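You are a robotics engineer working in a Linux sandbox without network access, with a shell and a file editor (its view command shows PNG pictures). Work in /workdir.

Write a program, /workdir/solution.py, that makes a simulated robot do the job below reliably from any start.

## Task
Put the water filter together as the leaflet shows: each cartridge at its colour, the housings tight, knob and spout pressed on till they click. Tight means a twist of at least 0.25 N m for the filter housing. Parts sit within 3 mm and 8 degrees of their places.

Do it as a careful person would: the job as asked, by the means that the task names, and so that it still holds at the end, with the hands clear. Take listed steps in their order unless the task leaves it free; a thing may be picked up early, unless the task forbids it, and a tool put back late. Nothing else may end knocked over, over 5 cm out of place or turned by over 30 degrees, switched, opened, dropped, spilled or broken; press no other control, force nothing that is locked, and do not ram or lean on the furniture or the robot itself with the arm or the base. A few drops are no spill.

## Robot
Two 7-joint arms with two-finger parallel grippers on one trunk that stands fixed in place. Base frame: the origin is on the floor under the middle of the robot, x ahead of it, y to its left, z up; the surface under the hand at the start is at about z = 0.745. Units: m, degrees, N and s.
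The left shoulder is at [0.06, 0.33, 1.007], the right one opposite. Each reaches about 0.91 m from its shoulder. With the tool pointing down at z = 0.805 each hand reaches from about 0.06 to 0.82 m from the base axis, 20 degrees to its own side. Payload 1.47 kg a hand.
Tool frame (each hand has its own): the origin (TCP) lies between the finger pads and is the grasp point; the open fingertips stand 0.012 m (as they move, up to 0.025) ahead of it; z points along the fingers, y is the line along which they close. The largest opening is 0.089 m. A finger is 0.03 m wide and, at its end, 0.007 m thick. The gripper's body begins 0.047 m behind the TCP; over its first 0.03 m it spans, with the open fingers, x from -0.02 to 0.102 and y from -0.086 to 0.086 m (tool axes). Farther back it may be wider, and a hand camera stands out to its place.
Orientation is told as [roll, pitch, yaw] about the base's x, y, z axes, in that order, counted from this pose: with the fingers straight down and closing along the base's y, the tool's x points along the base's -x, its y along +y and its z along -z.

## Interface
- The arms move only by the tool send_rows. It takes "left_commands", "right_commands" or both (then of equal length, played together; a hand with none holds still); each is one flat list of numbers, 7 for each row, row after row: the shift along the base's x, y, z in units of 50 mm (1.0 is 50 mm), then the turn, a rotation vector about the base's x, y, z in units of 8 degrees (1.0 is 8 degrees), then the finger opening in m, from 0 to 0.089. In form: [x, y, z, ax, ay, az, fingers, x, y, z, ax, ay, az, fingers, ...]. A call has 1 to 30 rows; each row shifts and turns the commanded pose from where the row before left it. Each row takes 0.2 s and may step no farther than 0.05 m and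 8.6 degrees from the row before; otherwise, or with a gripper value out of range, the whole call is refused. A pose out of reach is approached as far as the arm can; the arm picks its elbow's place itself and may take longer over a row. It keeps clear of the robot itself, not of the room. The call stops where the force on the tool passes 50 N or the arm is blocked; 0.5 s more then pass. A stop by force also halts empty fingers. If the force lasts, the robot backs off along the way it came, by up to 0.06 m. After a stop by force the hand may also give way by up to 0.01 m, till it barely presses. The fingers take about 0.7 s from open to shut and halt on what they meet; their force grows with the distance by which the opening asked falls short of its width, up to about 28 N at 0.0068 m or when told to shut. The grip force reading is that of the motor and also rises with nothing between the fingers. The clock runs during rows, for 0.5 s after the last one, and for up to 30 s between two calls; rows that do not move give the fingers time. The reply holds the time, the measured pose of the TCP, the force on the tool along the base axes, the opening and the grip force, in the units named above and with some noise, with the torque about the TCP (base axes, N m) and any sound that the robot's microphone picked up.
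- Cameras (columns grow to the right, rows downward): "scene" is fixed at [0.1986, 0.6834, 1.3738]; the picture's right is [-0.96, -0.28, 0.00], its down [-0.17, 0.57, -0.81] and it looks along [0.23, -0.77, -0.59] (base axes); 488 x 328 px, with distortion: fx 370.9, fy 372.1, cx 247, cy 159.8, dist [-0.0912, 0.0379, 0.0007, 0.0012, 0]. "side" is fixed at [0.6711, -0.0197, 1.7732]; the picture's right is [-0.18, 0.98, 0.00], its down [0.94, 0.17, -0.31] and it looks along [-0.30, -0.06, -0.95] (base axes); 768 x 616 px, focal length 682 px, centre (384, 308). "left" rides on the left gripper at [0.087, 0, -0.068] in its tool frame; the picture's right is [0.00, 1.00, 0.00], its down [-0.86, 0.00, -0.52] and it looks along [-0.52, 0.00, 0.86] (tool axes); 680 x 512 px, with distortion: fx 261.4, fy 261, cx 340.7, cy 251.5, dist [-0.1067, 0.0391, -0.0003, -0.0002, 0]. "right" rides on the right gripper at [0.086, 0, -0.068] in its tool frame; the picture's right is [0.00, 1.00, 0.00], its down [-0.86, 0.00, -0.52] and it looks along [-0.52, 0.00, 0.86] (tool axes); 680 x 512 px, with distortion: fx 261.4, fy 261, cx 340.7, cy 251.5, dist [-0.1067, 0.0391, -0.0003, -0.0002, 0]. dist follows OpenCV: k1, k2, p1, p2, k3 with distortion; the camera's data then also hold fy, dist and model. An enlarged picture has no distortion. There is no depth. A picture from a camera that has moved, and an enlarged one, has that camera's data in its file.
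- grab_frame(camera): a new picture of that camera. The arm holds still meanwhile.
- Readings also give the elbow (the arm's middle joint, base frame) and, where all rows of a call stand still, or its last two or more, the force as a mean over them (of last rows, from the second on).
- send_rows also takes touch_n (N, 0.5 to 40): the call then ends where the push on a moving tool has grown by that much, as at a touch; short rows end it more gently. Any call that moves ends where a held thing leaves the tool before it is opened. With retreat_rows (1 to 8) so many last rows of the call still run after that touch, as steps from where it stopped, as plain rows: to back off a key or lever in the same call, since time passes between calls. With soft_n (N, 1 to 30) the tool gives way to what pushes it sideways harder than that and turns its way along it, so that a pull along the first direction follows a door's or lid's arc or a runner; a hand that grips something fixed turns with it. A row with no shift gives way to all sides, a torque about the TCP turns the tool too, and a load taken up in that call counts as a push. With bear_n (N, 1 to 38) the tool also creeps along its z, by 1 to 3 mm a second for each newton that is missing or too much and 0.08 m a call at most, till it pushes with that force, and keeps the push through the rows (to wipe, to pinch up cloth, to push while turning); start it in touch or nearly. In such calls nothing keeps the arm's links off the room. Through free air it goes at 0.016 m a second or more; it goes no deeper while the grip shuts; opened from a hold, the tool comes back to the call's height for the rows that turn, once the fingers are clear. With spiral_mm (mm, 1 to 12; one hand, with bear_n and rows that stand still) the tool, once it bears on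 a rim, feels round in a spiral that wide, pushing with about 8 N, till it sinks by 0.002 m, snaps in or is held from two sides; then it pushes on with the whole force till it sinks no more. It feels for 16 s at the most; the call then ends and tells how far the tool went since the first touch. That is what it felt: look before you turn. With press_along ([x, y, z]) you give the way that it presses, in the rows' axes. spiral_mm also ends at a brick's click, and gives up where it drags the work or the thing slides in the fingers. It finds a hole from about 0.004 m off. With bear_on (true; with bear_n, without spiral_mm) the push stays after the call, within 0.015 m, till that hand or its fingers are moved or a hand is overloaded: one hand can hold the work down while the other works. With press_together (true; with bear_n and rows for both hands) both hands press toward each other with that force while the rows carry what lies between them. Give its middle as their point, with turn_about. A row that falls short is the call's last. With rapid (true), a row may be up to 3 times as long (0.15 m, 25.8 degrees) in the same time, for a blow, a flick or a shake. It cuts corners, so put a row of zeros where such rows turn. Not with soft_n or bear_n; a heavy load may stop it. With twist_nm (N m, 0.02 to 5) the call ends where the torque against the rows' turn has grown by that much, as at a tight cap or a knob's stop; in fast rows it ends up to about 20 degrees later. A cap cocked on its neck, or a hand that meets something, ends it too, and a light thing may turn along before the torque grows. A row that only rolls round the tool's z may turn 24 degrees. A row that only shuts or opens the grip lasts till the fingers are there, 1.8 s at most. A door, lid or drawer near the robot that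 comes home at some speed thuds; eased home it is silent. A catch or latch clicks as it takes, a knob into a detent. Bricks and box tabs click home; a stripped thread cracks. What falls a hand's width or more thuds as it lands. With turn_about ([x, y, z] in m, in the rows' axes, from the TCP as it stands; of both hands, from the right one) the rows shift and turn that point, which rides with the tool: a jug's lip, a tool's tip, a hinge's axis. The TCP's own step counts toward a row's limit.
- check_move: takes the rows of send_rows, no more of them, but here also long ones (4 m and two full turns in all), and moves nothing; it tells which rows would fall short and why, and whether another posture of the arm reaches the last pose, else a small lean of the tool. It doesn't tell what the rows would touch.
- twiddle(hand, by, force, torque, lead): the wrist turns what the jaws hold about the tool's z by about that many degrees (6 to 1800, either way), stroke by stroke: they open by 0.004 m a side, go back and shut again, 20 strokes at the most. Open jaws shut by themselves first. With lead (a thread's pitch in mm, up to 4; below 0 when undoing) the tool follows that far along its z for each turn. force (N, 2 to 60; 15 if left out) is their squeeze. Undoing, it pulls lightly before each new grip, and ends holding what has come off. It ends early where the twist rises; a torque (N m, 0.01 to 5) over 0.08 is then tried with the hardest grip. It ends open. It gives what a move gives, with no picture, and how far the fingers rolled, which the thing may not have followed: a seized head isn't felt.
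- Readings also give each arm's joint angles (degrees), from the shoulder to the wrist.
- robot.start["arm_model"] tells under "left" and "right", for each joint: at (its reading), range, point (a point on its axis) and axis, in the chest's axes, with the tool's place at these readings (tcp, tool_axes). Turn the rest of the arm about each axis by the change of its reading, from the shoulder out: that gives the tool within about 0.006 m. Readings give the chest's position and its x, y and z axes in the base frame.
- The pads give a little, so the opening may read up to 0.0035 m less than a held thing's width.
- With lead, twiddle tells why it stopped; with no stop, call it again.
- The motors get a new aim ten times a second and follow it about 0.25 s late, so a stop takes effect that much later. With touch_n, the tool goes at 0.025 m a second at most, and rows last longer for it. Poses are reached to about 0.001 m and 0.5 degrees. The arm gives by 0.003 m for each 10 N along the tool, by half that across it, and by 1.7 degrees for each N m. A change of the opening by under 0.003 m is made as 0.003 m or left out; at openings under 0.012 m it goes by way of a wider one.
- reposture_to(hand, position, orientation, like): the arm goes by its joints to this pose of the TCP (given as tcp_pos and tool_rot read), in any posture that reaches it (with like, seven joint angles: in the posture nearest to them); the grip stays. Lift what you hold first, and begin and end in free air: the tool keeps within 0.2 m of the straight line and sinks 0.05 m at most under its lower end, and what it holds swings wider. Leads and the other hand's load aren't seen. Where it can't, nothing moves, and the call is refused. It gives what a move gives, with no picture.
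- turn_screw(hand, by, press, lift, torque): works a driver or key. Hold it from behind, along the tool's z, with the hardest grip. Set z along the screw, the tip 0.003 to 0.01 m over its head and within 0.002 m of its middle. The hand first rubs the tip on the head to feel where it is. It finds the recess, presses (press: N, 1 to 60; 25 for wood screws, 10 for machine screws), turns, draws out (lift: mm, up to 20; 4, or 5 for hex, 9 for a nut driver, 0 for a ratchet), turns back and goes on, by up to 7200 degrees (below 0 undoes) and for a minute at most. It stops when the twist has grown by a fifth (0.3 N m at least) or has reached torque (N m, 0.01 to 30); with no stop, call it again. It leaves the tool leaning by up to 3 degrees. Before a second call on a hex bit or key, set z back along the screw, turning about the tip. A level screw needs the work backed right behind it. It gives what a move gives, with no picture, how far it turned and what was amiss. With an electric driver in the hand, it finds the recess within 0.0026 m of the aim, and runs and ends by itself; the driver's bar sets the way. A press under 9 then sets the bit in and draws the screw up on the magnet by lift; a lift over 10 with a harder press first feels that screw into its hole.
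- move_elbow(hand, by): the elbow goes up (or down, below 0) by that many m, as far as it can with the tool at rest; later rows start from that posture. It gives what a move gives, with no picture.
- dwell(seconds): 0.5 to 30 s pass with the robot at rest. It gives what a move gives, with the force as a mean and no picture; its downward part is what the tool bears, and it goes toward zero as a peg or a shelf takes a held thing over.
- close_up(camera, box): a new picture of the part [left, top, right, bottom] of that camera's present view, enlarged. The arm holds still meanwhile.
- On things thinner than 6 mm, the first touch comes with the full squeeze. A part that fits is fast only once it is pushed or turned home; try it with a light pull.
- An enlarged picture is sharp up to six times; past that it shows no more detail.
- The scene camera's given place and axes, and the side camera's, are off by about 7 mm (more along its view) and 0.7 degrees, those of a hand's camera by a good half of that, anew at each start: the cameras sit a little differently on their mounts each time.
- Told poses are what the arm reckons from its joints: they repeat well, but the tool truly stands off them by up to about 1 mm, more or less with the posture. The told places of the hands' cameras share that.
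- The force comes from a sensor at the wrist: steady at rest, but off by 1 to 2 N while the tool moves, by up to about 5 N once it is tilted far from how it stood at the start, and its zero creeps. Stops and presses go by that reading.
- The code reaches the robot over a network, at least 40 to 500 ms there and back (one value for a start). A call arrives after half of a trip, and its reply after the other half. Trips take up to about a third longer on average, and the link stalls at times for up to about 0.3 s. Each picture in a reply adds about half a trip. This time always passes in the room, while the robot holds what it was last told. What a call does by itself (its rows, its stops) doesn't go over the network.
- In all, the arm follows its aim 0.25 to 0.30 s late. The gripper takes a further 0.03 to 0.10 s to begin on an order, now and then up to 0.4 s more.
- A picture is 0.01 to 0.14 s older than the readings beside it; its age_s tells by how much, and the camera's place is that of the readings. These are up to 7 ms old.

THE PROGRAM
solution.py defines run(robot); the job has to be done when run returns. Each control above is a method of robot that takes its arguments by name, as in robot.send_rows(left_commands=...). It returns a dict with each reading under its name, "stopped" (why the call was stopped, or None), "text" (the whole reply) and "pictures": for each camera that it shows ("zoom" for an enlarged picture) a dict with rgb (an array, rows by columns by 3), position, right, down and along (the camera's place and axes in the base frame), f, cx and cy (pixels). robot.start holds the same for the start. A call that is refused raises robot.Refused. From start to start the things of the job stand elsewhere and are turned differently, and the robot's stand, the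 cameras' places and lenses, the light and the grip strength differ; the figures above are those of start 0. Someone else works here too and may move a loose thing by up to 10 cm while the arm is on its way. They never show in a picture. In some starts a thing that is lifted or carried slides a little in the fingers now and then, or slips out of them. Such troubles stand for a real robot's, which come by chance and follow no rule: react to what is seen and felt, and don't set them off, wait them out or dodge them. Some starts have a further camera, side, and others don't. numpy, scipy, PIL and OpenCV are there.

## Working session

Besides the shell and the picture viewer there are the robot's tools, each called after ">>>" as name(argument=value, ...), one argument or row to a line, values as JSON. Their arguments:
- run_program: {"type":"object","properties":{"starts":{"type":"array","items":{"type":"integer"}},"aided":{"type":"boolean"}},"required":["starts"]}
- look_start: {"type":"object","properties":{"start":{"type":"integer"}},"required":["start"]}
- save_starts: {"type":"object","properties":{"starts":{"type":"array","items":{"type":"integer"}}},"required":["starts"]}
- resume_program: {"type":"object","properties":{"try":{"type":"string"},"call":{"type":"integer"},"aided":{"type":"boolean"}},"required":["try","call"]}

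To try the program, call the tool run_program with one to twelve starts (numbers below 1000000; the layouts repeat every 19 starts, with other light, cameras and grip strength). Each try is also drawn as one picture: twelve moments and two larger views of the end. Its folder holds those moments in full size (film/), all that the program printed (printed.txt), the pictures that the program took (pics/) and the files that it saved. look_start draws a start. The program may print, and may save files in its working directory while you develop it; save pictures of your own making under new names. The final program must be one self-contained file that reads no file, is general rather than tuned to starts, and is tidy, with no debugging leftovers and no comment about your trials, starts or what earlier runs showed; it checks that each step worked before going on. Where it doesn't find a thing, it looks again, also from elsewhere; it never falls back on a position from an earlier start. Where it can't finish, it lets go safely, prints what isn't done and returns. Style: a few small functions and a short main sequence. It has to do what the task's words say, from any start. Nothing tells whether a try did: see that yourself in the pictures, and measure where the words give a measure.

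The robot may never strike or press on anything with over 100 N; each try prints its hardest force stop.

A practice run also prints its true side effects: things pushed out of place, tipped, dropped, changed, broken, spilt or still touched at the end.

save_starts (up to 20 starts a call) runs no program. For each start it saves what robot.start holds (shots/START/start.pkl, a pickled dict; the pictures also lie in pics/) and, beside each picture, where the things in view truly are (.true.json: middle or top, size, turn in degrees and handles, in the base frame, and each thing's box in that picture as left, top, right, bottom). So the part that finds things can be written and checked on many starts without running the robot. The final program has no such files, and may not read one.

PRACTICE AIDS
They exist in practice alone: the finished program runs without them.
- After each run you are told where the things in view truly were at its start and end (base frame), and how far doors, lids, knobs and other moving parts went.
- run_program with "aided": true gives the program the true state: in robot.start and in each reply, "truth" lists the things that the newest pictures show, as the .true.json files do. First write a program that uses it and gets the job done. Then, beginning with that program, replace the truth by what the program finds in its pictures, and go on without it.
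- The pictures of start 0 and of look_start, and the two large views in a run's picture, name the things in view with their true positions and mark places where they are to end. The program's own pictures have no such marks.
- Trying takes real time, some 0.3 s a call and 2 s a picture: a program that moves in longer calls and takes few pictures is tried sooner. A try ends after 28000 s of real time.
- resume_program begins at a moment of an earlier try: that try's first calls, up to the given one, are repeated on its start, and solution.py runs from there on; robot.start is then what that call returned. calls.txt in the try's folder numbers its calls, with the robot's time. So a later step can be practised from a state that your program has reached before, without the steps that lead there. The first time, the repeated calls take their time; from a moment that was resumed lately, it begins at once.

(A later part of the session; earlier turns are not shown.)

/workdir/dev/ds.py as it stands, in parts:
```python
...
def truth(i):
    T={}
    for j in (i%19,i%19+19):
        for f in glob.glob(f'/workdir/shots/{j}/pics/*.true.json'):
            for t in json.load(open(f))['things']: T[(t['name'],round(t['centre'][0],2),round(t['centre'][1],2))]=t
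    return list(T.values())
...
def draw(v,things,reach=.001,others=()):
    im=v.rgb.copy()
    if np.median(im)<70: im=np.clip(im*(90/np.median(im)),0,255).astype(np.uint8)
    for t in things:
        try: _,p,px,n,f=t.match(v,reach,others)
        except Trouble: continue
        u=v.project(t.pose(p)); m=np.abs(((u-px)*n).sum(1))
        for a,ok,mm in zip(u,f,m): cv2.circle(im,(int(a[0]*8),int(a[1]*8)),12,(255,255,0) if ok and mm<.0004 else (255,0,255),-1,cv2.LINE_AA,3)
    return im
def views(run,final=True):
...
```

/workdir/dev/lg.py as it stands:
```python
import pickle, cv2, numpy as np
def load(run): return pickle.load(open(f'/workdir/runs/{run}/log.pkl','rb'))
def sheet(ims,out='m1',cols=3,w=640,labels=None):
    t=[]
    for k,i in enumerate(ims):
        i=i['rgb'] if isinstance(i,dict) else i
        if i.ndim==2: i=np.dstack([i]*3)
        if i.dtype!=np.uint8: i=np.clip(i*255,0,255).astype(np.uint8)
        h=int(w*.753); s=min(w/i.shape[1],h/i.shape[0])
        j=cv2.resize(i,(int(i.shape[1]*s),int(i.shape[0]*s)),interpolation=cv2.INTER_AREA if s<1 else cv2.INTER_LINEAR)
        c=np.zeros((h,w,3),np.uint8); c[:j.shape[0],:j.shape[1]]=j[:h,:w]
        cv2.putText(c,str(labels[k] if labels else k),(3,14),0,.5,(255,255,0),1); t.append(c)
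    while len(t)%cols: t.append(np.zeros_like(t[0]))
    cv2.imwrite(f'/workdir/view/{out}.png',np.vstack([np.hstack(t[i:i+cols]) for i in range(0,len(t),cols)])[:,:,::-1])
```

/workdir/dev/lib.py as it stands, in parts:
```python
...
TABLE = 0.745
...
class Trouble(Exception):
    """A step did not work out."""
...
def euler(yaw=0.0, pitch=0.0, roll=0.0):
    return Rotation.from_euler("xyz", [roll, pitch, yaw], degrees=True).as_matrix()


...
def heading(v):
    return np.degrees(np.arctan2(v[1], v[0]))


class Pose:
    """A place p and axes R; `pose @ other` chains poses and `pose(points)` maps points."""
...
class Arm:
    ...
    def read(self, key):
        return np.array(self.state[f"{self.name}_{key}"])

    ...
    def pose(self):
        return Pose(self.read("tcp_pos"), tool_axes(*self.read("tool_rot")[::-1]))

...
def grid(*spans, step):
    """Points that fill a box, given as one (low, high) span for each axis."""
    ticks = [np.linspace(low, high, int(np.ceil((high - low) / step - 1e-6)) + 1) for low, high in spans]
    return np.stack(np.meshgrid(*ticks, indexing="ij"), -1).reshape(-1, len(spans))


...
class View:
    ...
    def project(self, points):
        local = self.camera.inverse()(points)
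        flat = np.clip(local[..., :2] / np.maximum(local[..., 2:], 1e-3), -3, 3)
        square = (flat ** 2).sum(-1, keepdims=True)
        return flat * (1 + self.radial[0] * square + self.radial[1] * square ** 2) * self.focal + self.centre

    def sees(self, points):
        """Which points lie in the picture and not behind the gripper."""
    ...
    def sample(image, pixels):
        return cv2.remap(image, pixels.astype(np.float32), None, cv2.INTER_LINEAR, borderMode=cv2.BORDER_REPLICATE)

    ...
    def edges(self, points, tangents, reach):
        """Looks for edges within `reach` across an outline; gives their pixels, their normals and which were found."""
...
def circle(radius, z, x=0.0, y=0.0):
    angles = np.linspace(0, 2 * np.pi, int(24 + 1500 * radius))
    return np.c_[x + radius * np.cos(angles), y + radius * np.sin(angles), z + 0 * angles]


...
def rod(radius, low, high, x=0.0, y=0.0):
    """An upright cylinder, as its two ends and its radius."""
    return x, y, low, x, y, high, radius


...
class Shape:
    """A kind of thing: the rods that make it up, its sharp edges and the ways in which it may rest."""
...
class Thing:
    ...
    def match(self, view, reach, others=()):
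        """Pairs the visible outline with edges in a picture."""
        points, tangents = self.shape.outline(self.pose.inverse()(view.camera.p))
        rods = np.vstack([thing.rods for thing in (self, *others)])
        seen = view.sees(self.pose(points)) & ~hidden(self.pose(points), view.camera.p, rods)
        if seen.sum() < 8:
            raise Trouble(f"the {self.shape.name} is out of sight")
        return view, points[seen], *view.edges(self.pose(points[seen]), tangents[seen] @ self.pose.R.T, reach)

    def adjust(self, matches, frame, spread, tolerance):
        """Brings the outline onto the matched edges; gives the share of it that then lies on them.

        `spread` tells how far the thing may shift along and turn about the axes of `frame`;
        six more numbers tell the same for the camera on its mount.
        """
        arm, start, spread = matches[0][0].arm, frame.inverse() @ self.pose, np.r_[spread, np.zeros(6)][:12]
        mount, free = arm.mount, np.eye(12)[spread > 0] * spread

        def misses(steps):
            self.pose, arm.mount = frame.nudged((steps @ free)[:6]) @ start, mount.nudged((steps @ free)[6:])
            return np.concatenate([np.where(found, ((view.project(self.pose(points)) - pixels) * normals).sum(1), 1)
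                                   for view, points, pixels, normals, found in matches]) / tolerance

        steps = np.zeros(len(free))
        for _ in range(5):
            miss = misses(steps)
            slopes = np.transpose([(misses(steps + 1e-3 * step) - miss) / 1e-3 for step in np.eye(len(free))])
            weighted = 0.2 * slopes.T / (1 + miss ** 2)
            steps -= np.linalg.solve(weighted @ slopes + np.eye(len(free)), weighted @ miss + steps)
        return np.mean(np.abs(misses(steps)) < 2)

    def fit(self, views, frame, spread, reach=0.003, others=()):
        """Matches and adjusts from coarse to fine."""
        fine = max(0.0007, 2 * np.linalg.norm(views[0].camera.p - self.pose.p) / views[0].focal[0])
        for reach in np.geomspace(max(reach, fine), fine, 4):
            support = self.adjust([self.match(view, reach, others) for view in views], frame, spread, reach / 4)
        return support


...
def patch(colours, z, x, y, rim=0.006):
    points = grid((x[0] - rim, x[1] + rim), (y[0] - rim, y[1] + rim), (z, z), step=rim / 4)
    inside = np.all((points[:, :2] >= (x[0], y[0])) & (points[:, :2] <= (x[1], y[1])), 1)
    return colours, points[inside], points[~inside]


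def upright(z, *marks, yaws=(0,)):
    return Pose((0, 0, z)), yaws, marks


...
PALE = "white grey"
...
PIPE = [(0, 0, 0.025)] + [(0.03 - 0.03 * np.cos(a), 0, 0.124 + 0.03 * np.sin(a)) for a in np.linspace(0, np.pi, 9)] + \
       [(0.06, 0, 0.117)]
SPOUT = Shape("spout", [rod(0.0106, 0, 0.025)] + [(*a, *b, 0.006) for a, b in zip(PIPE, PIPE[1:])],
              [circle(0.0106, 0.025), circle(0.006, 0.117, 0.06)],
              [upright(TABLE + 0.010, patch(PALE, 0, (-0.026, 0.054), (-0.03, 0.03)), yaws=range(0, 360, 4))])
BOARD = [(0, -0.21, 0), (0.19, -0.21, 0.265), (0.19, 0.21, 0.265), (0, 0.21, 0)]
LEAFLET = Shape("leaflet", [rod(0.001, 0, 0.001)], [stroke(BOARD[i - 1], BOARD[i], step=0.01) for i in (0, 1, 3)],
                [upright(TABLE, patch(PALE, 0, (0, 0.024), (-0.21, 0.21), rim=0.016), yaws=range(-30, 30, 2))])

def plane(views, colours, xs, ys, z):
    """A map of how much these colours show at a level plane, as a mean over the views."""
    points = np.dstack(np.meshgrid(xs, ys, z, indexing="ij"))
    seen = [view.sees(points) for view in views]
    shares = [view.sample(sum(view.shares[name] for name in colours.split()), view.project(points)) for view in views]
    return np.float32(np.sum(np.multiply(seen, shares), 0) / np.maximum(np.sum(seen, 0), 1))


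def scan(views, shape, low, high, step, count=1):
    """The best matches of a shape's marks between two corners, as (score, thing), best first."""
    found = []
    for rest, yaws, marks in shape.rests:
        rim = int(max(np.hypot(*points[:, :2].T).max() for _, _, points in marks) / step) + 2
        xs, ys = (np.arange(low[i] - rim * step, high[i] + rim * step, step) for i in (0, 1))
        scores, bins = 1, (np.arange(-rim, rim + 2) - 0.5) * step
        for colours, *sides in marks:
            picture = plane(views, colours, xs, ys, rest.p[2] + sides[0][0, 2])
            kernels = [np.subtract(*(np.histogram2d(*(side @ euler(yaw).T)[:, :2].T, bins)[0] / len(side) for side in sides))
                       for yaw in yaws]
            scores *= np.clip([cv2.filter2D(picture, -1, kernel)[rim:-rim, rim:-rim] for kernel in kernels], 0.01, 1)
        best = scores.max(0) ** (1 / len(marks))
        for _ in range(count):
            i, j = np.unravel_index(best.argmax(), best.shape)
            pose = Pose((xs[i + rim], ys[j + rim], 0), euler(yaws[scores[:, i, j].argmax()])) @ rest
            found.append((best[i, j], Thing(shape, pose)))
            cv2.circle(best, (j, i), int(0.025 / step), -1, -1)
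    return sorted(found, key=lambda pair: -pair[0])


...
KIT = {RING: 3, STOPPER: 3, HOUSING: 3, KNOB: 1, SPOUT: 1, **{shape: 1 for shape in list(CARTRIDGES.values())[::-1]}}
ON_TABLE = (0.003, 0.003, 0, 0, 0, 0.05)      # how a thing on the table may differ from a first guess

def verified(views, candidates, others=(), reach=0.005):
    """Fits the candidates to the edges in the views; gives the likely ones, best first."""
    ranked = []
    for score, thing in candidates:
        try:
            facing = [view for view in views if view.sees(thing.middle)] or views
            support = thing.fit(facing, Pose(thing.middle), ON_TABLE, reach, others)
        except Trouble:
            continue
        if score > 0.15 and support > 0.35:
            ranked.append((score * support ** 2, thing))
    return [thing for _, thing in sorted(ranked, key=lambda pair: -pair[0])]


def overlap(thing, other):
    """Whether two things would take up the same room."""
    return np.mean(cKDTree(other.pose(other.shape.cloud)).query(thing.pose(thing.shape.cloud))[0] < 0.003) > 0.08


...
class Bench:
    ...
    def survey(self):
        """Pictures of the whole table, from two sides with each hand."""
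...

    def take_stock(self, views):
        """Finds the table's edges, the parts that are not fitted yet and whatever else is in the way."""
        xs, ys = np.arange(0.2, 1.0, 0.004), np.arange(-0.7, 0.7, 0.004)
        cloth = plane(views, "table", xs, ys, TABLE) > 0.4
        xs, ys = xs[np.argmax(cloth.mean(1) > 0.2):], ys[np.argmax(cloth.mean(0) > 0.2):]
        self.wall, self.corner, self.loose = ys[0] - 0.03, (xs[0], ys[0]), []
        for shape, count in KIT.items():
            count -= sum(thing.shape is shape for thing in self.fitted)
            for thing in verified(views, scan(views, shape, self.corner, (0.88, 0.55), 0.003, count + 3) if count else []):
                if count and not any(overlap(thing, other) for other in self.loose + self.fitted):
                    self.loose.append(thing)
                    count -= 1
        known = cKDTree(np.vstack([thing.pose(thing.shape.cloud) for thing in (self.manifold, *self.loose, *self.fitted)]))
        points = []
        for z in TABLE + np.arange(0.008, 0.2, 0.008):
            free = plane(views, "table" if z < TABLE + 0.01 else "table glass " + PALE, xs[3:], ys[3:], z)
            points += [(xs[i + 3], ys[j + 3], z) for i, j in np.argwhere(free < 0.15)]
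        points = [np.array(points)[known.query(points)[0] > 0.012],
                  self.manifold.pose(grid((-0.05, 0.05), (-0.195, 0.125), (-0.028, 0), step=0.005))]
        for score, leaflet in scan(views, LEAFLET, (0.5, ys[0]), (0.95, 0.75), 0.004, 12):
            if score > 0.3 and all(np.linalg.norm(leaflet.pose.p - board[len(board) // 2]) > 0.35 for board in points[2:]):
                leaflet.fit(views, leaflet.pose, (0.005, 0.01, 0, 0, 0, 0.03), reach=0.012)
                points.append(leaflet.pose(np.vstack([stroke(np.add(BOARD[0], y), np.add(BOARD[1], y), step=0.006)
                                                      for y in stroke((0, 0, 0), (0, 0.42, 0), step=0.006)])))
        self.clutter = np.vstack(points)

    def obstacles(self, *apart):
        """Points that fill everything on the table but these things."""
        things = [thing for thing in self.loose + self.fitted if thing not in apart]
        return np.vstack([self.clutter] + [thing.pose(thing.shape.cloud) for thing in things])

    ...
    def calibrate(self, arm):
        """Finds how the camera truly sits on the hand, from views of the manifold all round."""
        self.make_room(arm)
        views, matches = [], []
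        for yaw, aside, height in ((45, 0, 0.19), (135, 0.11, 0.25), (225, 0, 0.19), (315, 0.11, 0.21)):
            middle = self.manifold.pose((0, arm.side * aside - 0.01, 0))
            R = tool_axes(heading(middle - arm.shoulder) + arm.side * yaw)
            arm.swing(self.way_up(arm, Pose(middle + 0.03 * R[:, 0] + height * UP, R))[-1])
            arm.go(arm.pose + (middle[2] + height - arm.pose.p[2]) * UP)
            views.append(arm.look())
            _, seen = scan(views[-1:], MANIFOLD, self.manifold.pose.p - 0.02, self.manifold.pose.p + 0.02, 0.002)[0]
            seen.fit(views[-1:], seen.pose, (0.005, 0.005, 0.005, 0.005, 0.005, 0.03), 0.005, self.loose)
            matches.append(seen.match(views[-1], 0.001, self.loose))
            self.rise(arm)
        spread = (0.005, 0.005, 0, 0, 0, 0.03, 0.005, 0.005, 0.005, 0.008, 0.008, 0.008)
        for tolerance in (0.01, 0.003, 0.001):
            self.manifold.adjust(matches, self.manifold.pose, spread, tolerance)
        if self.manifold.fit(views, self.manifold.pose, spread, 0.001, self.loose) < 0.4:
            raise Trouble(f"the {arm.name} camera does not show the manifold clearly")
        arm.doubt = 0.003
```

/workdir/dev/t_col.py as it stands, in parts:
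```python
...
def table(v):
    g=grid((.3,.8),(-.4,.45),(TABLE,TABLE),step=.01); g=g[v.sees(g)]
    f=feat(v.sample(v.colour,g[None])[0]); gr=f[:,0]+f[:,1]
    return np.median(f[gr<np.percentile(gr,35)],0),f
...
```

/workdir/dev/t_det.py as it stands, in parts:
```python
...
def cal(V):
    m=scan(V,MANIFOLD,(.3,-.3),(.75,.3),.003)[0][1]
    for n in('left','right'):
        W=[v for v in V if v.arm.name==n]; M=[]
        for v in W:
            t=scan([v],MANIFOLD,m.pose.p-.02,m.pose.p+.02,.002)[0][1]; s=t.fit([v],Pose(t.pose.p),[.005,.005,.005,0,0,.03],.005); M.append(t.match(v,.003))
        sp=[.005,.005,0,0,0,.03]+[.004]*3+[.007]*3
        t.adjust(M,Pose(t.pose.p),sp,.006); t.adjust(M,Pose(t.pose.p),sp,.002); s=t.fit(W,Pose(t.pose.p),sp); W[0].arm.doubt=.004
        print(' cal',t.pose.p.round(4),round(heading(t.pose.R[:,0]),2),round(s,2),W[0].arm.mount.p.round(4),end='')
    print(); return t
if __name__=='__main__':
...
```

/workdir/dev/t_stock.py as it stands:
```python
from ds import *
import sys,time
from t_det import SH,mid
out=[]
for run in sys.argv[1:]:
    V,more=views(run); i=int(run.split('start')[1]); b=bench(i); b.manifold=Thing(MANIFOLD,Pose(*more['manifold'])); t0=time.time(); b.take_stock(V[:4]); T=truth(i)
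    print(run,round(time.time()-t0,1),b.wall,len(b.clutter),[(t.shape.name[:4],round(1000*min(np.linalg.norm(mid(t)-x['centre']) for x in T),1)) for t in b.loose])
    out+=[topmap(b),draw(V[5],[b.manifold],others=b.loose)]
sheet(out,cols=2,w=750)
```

View /workdir/view/m1.png

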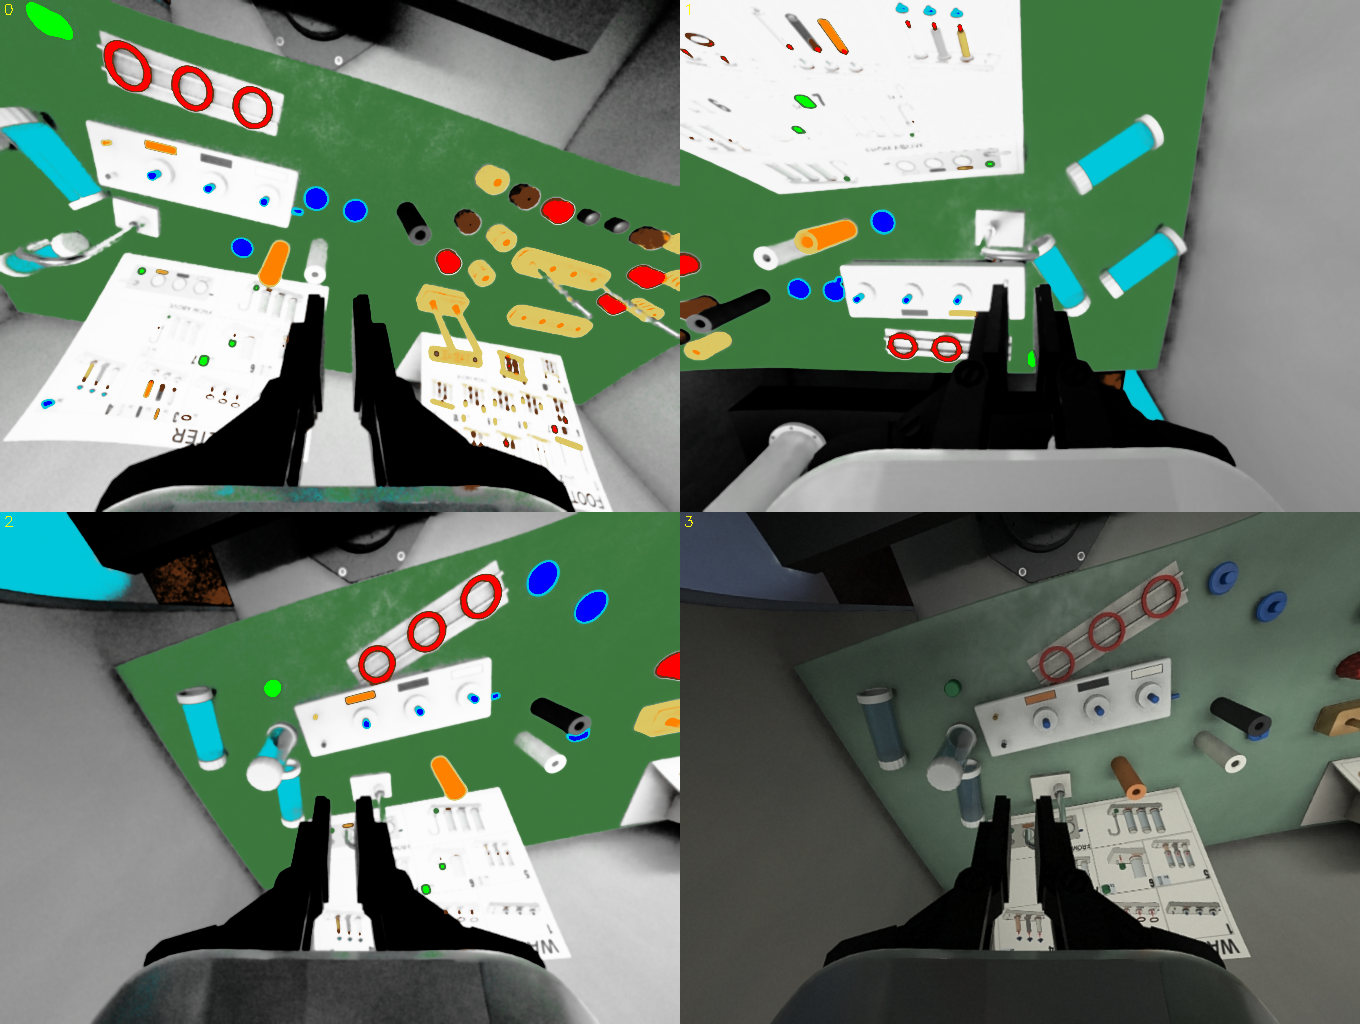

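```bash
cd /workdir && python3 - <<'E'
s=open('src/d_shape.py').read()
s=s.replace('''        if seen.sum() < 8:
            raise Trouble(f"the {self.shape.name} is out of sight")
        return view, points[seen], *view.edges(self.pose(points[seen]), tangents[seen] @ self.pose.R.T, reach)
''','''        if seen.sum() < 12:
            return []
        return [(view, points[seen], *view.edges(self.pose(points[seen]), tangents[seen] @ self.pose.R.T, reach))]
''').replace('''        """Pairs the visible outline with edges in a picture."""''','''        """Pairs the visible outline with edges in a picture; a list that is empty if too little is in sight."""''')
s=s.replace('''        arm, start, spread = matches[0][0].arm,''','''        if not matches:
            return 0.0
        arm, start, spread = matches[0][0].arm,''')
s=s.replace("support = self.adjust([self.match(view, reach, others) for view in views], frame, spread, reach / 4)","support = self.adjust(sum((self.match(view, reach, others) for view in views), []), frame, spread, reach / 4)")
open('src/d_shape.py','w').write(s)

s=open('src/e_parts.py').read()
s=s.replace("upright(TABLE, patch(PALE, 0, (0, 0.024), (-0.21, 0.21), rim=0.016), yaws=range(-30, 30, 2))])","""upright(TABLE, (PALE, grid((0, 0.14), (-0.21, 0.21), (0, 0), step=0.004), np.vstack(
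                    [grid(x, y, (0, 0), step=0.004) for x, y in (((-0.012, 0), (-0.21, 0.21)), ((0, 0.02), (0.21, 0.25)),
                                                                 ((0, 0.02), (-0.25, -0.21)))])), yaws=range(-30, 30, 2))])""")
s=s.replace("cv2.circle(best, (j, i), int(0.025 / step), -1, -1)","cv2.circle(best, (j, i), int(apart / step), -1, -1)").replace("def scan(views, shape, low, high, step, count=1):","def scan(views, shape, low, high, step, count=1, apart=0.025):")
open('src/e_parts.py','w').write(s)

s=open('src/f_bench.py').read()
a=s.index('def verified'); b=s.index('def overlap')
s=s[:a]+'''def likely(views, candidates, others=(), reach=0.005):
    """Fits the candidates of a scan to the edges in the views; gives the likely ones, best first."""
    ranked = [(score, thing.fit(views, Pose(thing.middle), ON_TABLE, reach, others), thing)
              for score, thing in candidates if score > 0.15]
    return [thing for _, support, thing in sorted(ranked, key=lambda r: -r[0] * r[1] ** 2) if support > 0.35]


def leaflet_clouds(views, low):
    """Points on each leaflet that leans at the back of the table."""
    board = grid((0, 1), (-0.21, 0.21), step=0.015) @ [np.subtract(BOARD[1], BOARD[0]), (0, 1, 0)]
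    for score, leaflet in scan(views, LEAFLET, low, (0.93, 0.75), 0.004, 2, apart=0.35):
        if score > 0.55:
            leaflet.fit(views, leaflet.pose, (0.005, 0.01, 0, 0, 0, 0.03), reach=0.015)
            yield leaflet.pose(board)


'''+s[b:]
a=s.index('    def take_stock'); b=s.index('    def obstacles')
s=s[:a]+'''    def take_stock(self, views):
        """Finds the table's edges and the parts that are not fitted yet."""
        xs, ys = np.arange(0.2, 1.0, 0.004), np.arange(-0.7, 0.7, 0.004)
        cloth = plane(views, "table", xs, ys, TABLE) > 0.4
        xs, ys = xs[np.argmax(cloth.mean(1) > 0.2):], ys[np.argmax(cloth.mean(0) > 0.2):]
        self.wall, self.loose = ys[0] - 0.03, []
        for shape, count in KIT.items():
            count -= sum(thing.shape is shape for thing in self.fitted)
            for thing in likely(views, scan(views, shape, (xs[0], ys[0]), (0.88, 0.55), 0.003, count + 3) if count else []):
                if count and not any(overlap(thing, other) for other in self.loose + self.fitted):
                    self.loose.append(thing)
                    count -= 1
        self.map_clutter(views, xs[3:], ys[3:])

    def map_clutter(self, views, xs, ys):
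        """Notes whatever else is in the way: the places that no view shows to be free."""
        points = []
        for z in TABLE + np.arange(0.008, 0.2, 0.008):
            free = plane(views, "table" if z < TABLE + 0.01 else "table glass " + PALE, xs, ys, z)
            points += [(xs[i], ys[j], z) for i, j in np.argwhere(free < 0.15)]
        known = cKDTree(np.vstack([thing.pose(thing.shape.cloud) for thing in (self.manifold, *self.loose, *self.fitted)]))
        self.clutter = np.vstack([np.array(points)[known.query(points, distance_upper_bound=0.012)[0] > 1],
                                  self.manifold.pose(grid((-0.05, 0.05), (-0.195, 0.125), (-0.028, 0), step=0.005)),
                                  *leaflet_clouds(views, (self.manifold.pose.p[0] + 0.07, ys[0]))])

'''+s[b:]
s=s.replace("matches.append(seen.match(views[-1], 0.001, self.loose))","matches += seen.match(views[-1], 0.001, self.loose)")
open('src/f_bench.py','w').write(s)
s=open('dev/ds.py').read()
s=s.replace("""        try: _,p,px,n,f=t.match(v,reach,others)
        except Trouble: continue""","""        m=t.match(v,reach,others)
        if not m: continue
        _,p,px,n,f=m[0]""")
open('dev/ds.py','w').write(s)
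E
cat src/*.py > dev/lib.py; cd dev; python3 t_stock.py 012_start0 012_start11 | sed 's/np.float64//g'
```

```text
012_start0 6.9 -0.5219999999999998 219325 [('ring', (0.8)), ('ring', (0.6)), ('ring', (0.2)), ('stop', (1.0)), ('stop', (4.2)), ('stop', (3.2)), ('hous', (1.9)), ('hous', (1.5)), ('hous', (1.6)), ('knob', (1.4)), ('spou', (3.1)), ('cera', (3.1)), ('carb', (4.1)), ('sedi', (3.8))]
012_start11 5.1 -0.5219999999999998 190290 [('ring', (2.5)), ('ring', (1.6)), ('ring', (1.7)), ('stop', (2.4)), ('stop', (2.9)), ('stop', (3.0)), ('hous', (1.7)), ('hous', (2.5)), ('hous', (4.2)), ('knob', (3.5)), ('spou', (284.7)), ('cera', (3.3)), ('carb', (4.3)), ('sedi', (4.6))]
```

View /workdir/view/m1.png

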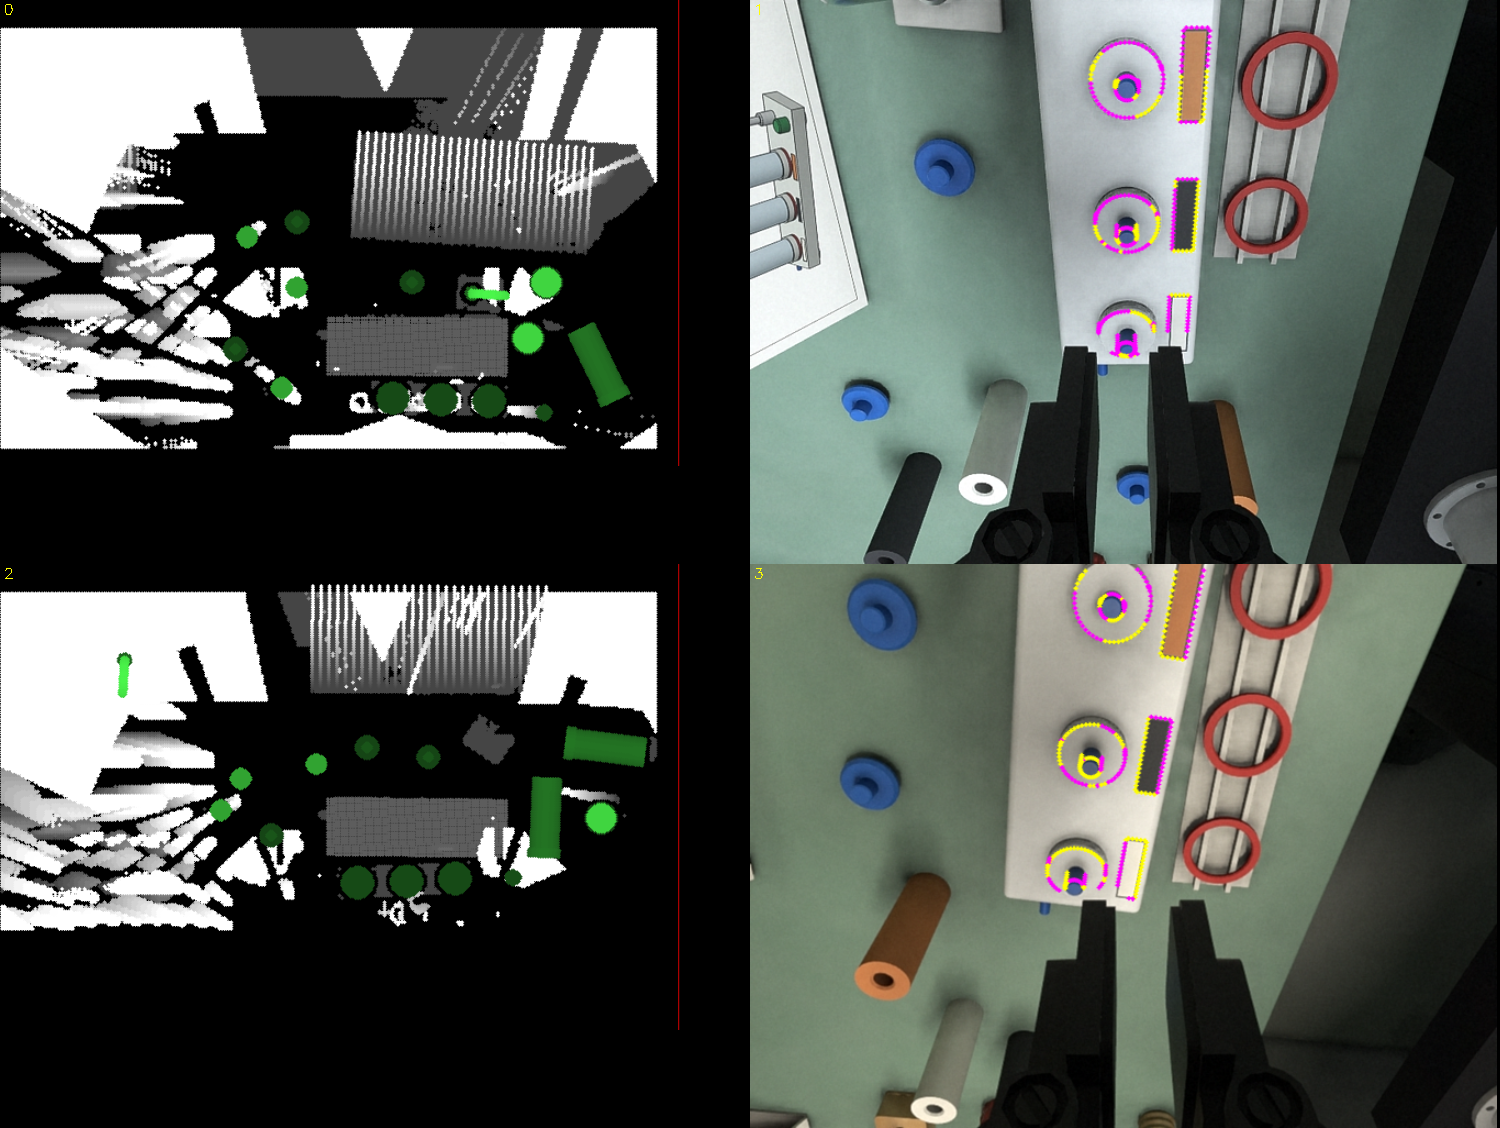

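```bash
cd /workdir && python3 - <<'E'
s=open('src/f_bench.py').read()
a=s.index('        points = []\n        for z in TABLE'); b=s.index('        known = cKDTree')
s=s[:a]+'''        points, filled = [], np.ones((len(xs), len(ys)), bool)
        for z in TABLE + np.arange(0.008, 0.2, 0.008):
            colours = "black red orange tan brown blue" + " white grey" * int(z < TABLE + 0.01)
            filled = (plane(views, colours, xs, ys, z) > 0.8) & (cv2.dilate(np.uint8(filled), None) > 0)
            points += [(xs[i], ys[j], z) for i, j in np.argwhere(filled)]
'''+s[b:]
s=s.replace('"""Notes whatever else is in the way: the places that no view shows to be free."""','"""Notes whatever else is in the way: what all views show to stand on the table, and the leaflets."""')
open('src/f_bench.py','w').write(s)
E
cat src/*.py > dev/lib.py; cd dev; python3 - <<'E'
from ds import *
V,more=views('012_start11'); V=V[:4]
F=scan(V,SPOUT,(.38,-.49),(.88,.55),.003,8)
for s,t in F:
    p=t.pose.p.round(3); e=t.fit(V,Pose(t.middle),ON_TABLE,.005); print(round(s,2),p,round(heading(t.pose.R[:,0])),round(e,2))
sheet([v.rgb for v in V],cols=2,w=600)
E
```

```text
0.58 [0.851 0.476 0.755] 0 0.38
0.56 [0.878 0.476 0.755] 178 0.41
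0.55 [ 0.713 -0.181  0.755] -33 0.18
0.55 [ 0.737 -0.196  0.755] 140 0.37
0.54 [ 0.728 -0.16   0.755] -31 0.4
0.54 [ 0.752 -0.175  0.755] 147 0.45
0.42 [0.848 0.5   0.755] -84 0.32
0.41 [ 0.473 -0.109  0.755] 80 0.33
```

View /workdir/view/m1.png

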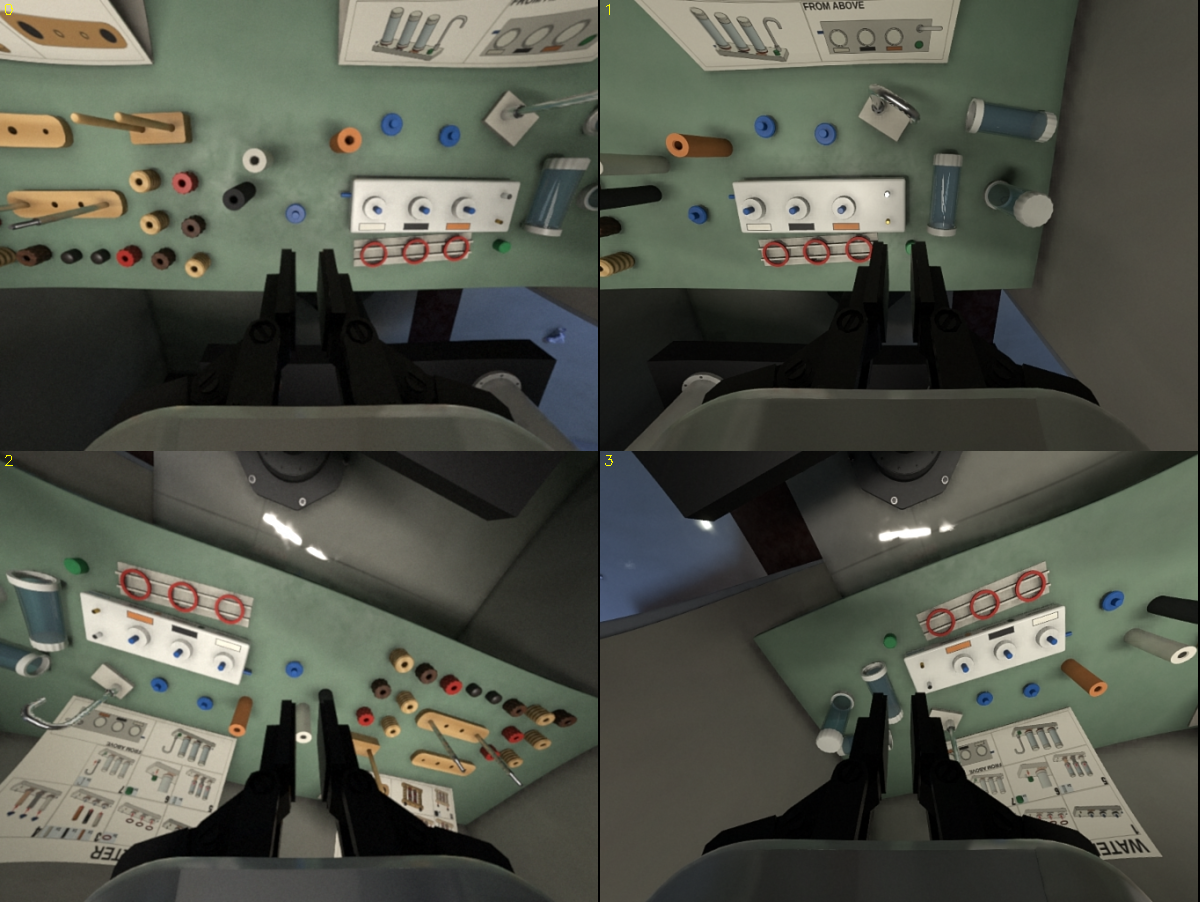

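```bash
cd /workdir && python3 - <<'E'
s=open('src/e_parts.py').read()
a=s.index('SPOUT = Shape'); b=s.index('BOARD = ')
s=s[:a]+'''STAND = patch(PALE, 0, (-0.025, 0.055), (-0.03, 0.03))
SPOUT = Shape("spout", [rod(0.0106, 0, 0.025)] + [(*a, *b, 0.006) for a, b in zip(PIPE, PIPE[1:])],
              [circle(0.0106, 0.025), circle(0.006, 0.117, 0.06)],
              [(Pose((0, 0, TABLE + 0.010), euler(pitch=2)), range(first, first + 90, 5),
                [(*STAND[:2], STAND[2][(STAND[2] - (0.015, 0, 0)) @ side > 0.03])
                 for side in ((0.75, 0, 0), (-0.75, 0, 0), (0, 1, 0), (0, -1, 0))]) for first in range(-45, 315, 90)])
'''+s[b:]
open('src/e_parts.py','w').write(s)
E
cat src/*.py > dev/lib.py; cd dev; python3 - <<'E'
from ds import *
import t_det,time
for run in ('012_start11','012_start0','011_start2','011_start10','011_start16','011_start5'):
    if run<'012': V=survey(run); t_det.cal(V)
    else: V=views(run)[0][:4]
    t0=time.time(); F=scan(V,SPOUT,(.38,-.49),(.88,.55),.003,2); o=f'{time.time()-t0:.1f}'
    for s,t in F[:6]:
        e=t.fit(V,Pose(t.middle),ON_TABLE,.005); o+=f' | {s:.2f} {t.pose.p[:2].round(3)} {heading(t.pose.R[:,0]):.0f} {e:.2f}'
    print(o,[(x['centre'],x['yaw']) for x in truth(int(run.split('start')[1])) if x['name']=='spout stand'])
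E
```

```text
2.5 | 0.53 [ 0.741 -0.167] -136 0.59 | 0.53 [ 0.726 -0.19 ] 49 0.27 | 0.53 [0.848 0.478] 5 0.39 | 0.53 [ 0.717 -0.185] 33 0.23 | 0.52 [ 0.741 -0.167] -140 0.59 | 0.50 [0.878 0.475] -176 0.39 []
2.3 | 0.55 [ 0.522 -0.179] 86 0.32 | 0.55 [ 0.521 -0.148] -95 0.76 | 0.50 [0.831 0.474] 89 0.34 | 0.49 [0.833 0.501] -90 0.47 | 0.33 [0.838 0.483] -176 0.37 | 0.32 [ 0.532 -0.169] 135 0.39 [([0.521, -0.163, 0.759], -94.0)]Traceback (most recent call last):
  File "<stdin>", line 4, in <module>
  File "/workdir/dev/t_det.py", line 12, in cal
    t.adjust(M,Pose(t.pose.p),sp,.006); t.adjust(M,Pose(t.pose.p),sp,.002); s=t.fit(W,Pose(t.pose.p),sp); W[0].arm.doubt=.004
    ~~~~~~~~^^^^^^^^^^^^^^^^^^^^^^^^^^
  File "/workdir/dev/lib.py", line 381, in adjust
    arm, start, spread = matches[0][0].arm, frame.inverse() @ self.pose, np.r_[spread, np.zeros(6)][:12]
                         ^^^^^^^^^^^^^^^^^
AttributeError: 'tuple' object has no attribute 'arm'
```

```bash
cd /workdir && python3 - <<'E'
s=open('src/e_parts.py').read()
a=s.index('STAND = '); b=s.index('BOARD = ')
s=s[:a]+'''SPOUT = Shape("spout", [rod(0.0106, 0, 0.025)] + [(*a, *b, 0.006) for a, b in zip(PIPE, PIPE[1:])],
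              [circle(0.0106, 0.025), circle(0.006, 0.117, 0.06)],
              [(Pose((0, 0, TABLE + 0.010), euler(pitch=2)), range(0, 360, 4),
                [patch(PALE, 0, (-0.025, 0.055), (-0.03, 0.03)), patch("black " + PALE, 0.15, (0.015, 0.055), (-0.005, 0.005))])])
'''+s[b:]
open('src/e_parts.py','w').write(s)
E
cat src/*.py > dev/lib.py; cd dev; sed -i 's/M.append(t.match(v,.003))/M+=t.match(v,.003)/; s/        sp=\[.005,.005,0,0,0,.03\]/        t.pose.p[2]=.775; sp=[.005,.005,0,0,0,.03]/; s/        print(. cal.,.*$//; s/    print(); return t/    return t/' t_det.py; cat > t_sp.py <<'E'
from ds import *
import t_det,time
for run in ('012_start11','012_start0','011_start2','011_start10','011_start16','011_start5'):
    if run<'012': V=survey(run); t_det.cal(V)
    else: V=views(run)[0][:4]
    t0=time.time(); F=scan(V,SPOUT,(.38,-.49),(.88,.55),.003,4); o=f'{time.time()-t0:.1f}'
    for s,t in F[:4]:
        e=t.fit(V,Pose(t.middle),ON_TABLE,.005); o+=f' | {s:.2f} {t.pose.p[:2].round(3)} {heading(t.pose.R[:,0]):.0f} {e:.2f}'
    print(o,[(x['yaw']) for x in truth(int(run.split('start')[1])) if x['name']=='swan spout'])
E
python3 t_sp.py
```

```text
1.3 | 0.36 [ 0.743 -0.182] -137 0.55 | 0.32 [ 0.719 -0.167] -99 0.37 | 0.31 [ 0.83  -0.274] -11 0.38 | 0.30 [0.67  0.284] -100 0.29 [-123.0]
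1.2 | 0.38 [0.814 0.504] -87 0.47 | 0.37 [0.679 0.497] -91 0.57 | 0.37 [0.832 0.477] 149 0.49 | 0.33 [ 0.456 -0.364] -179 0.41 [-94.0]
0.8 | 0.39 [0.735 0.054] -52 0.73 | 0.33 [0.76  0.016] 121 0.36 | 0.32 [ 0.553 -0.201] -155 0.28 | 0.29 [ 0.717 -0.149] -171 0.23 [-52.0]
0.8 | 0.40 [ 0.583 -0.152] -91 0.66 | 0.33 [0.744 0.493] -98 0.57 | 0.33 [0.743 0.463] 78 0.53 | 0.31 [0.785 0.463] 97 0.65 [-93.0]
0.8 | 0.42 [ 0.734 -0.139] -154 0.39 | 0.33 [ 0.548 -0.243] -89 0.23 | 0.30 [ 0.746 -0.166] -143 0.39 | 0.29 [0.45  0.002] -87 0.34 [-65.0]
0.8 | 0.38 [ 0.628 -0.182] 84 0.44 | 0.36 [ 0.632 -0.157] -97 0.72 | 0.33 [ 0.633 -0.139] -98 0.54 | 0.32 [0.732 0.44 ] -81 0.51 [-96.0]
```

```bash
cd /workdir/dev && python3 - <<'E'
from ds import *
import t_det
out=[]
for run,c in (('012_start11',(.734,-.178)),('011_start16',(.735,-.159)),('012_start0',(.521,-.163))):
    if run<'012': V=survey(run); t_det.cal(V)
    else: V=views(run)[0][:4]
    xs,ys=np.arange(c[0]+.08,c[0]-.08,-.001),np.arange(c[1]+.1,c[1]-.1,-.001)
    for v in V:
        P=np.dstack(np.meshgrid(xs,ys,.755,indexing='ij')); out.append(v.sample(v.rgb,v.project(P))*(.6+.4*v.sees(P))[...,None]/200)
    out.append(plane(V,PALE,xs,ys,.755)); out.append(plane(V,'black '+PALE,xs,ys,.905))
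sheet(out,cols=6,w=250)
E
```

```text
(no output)
```

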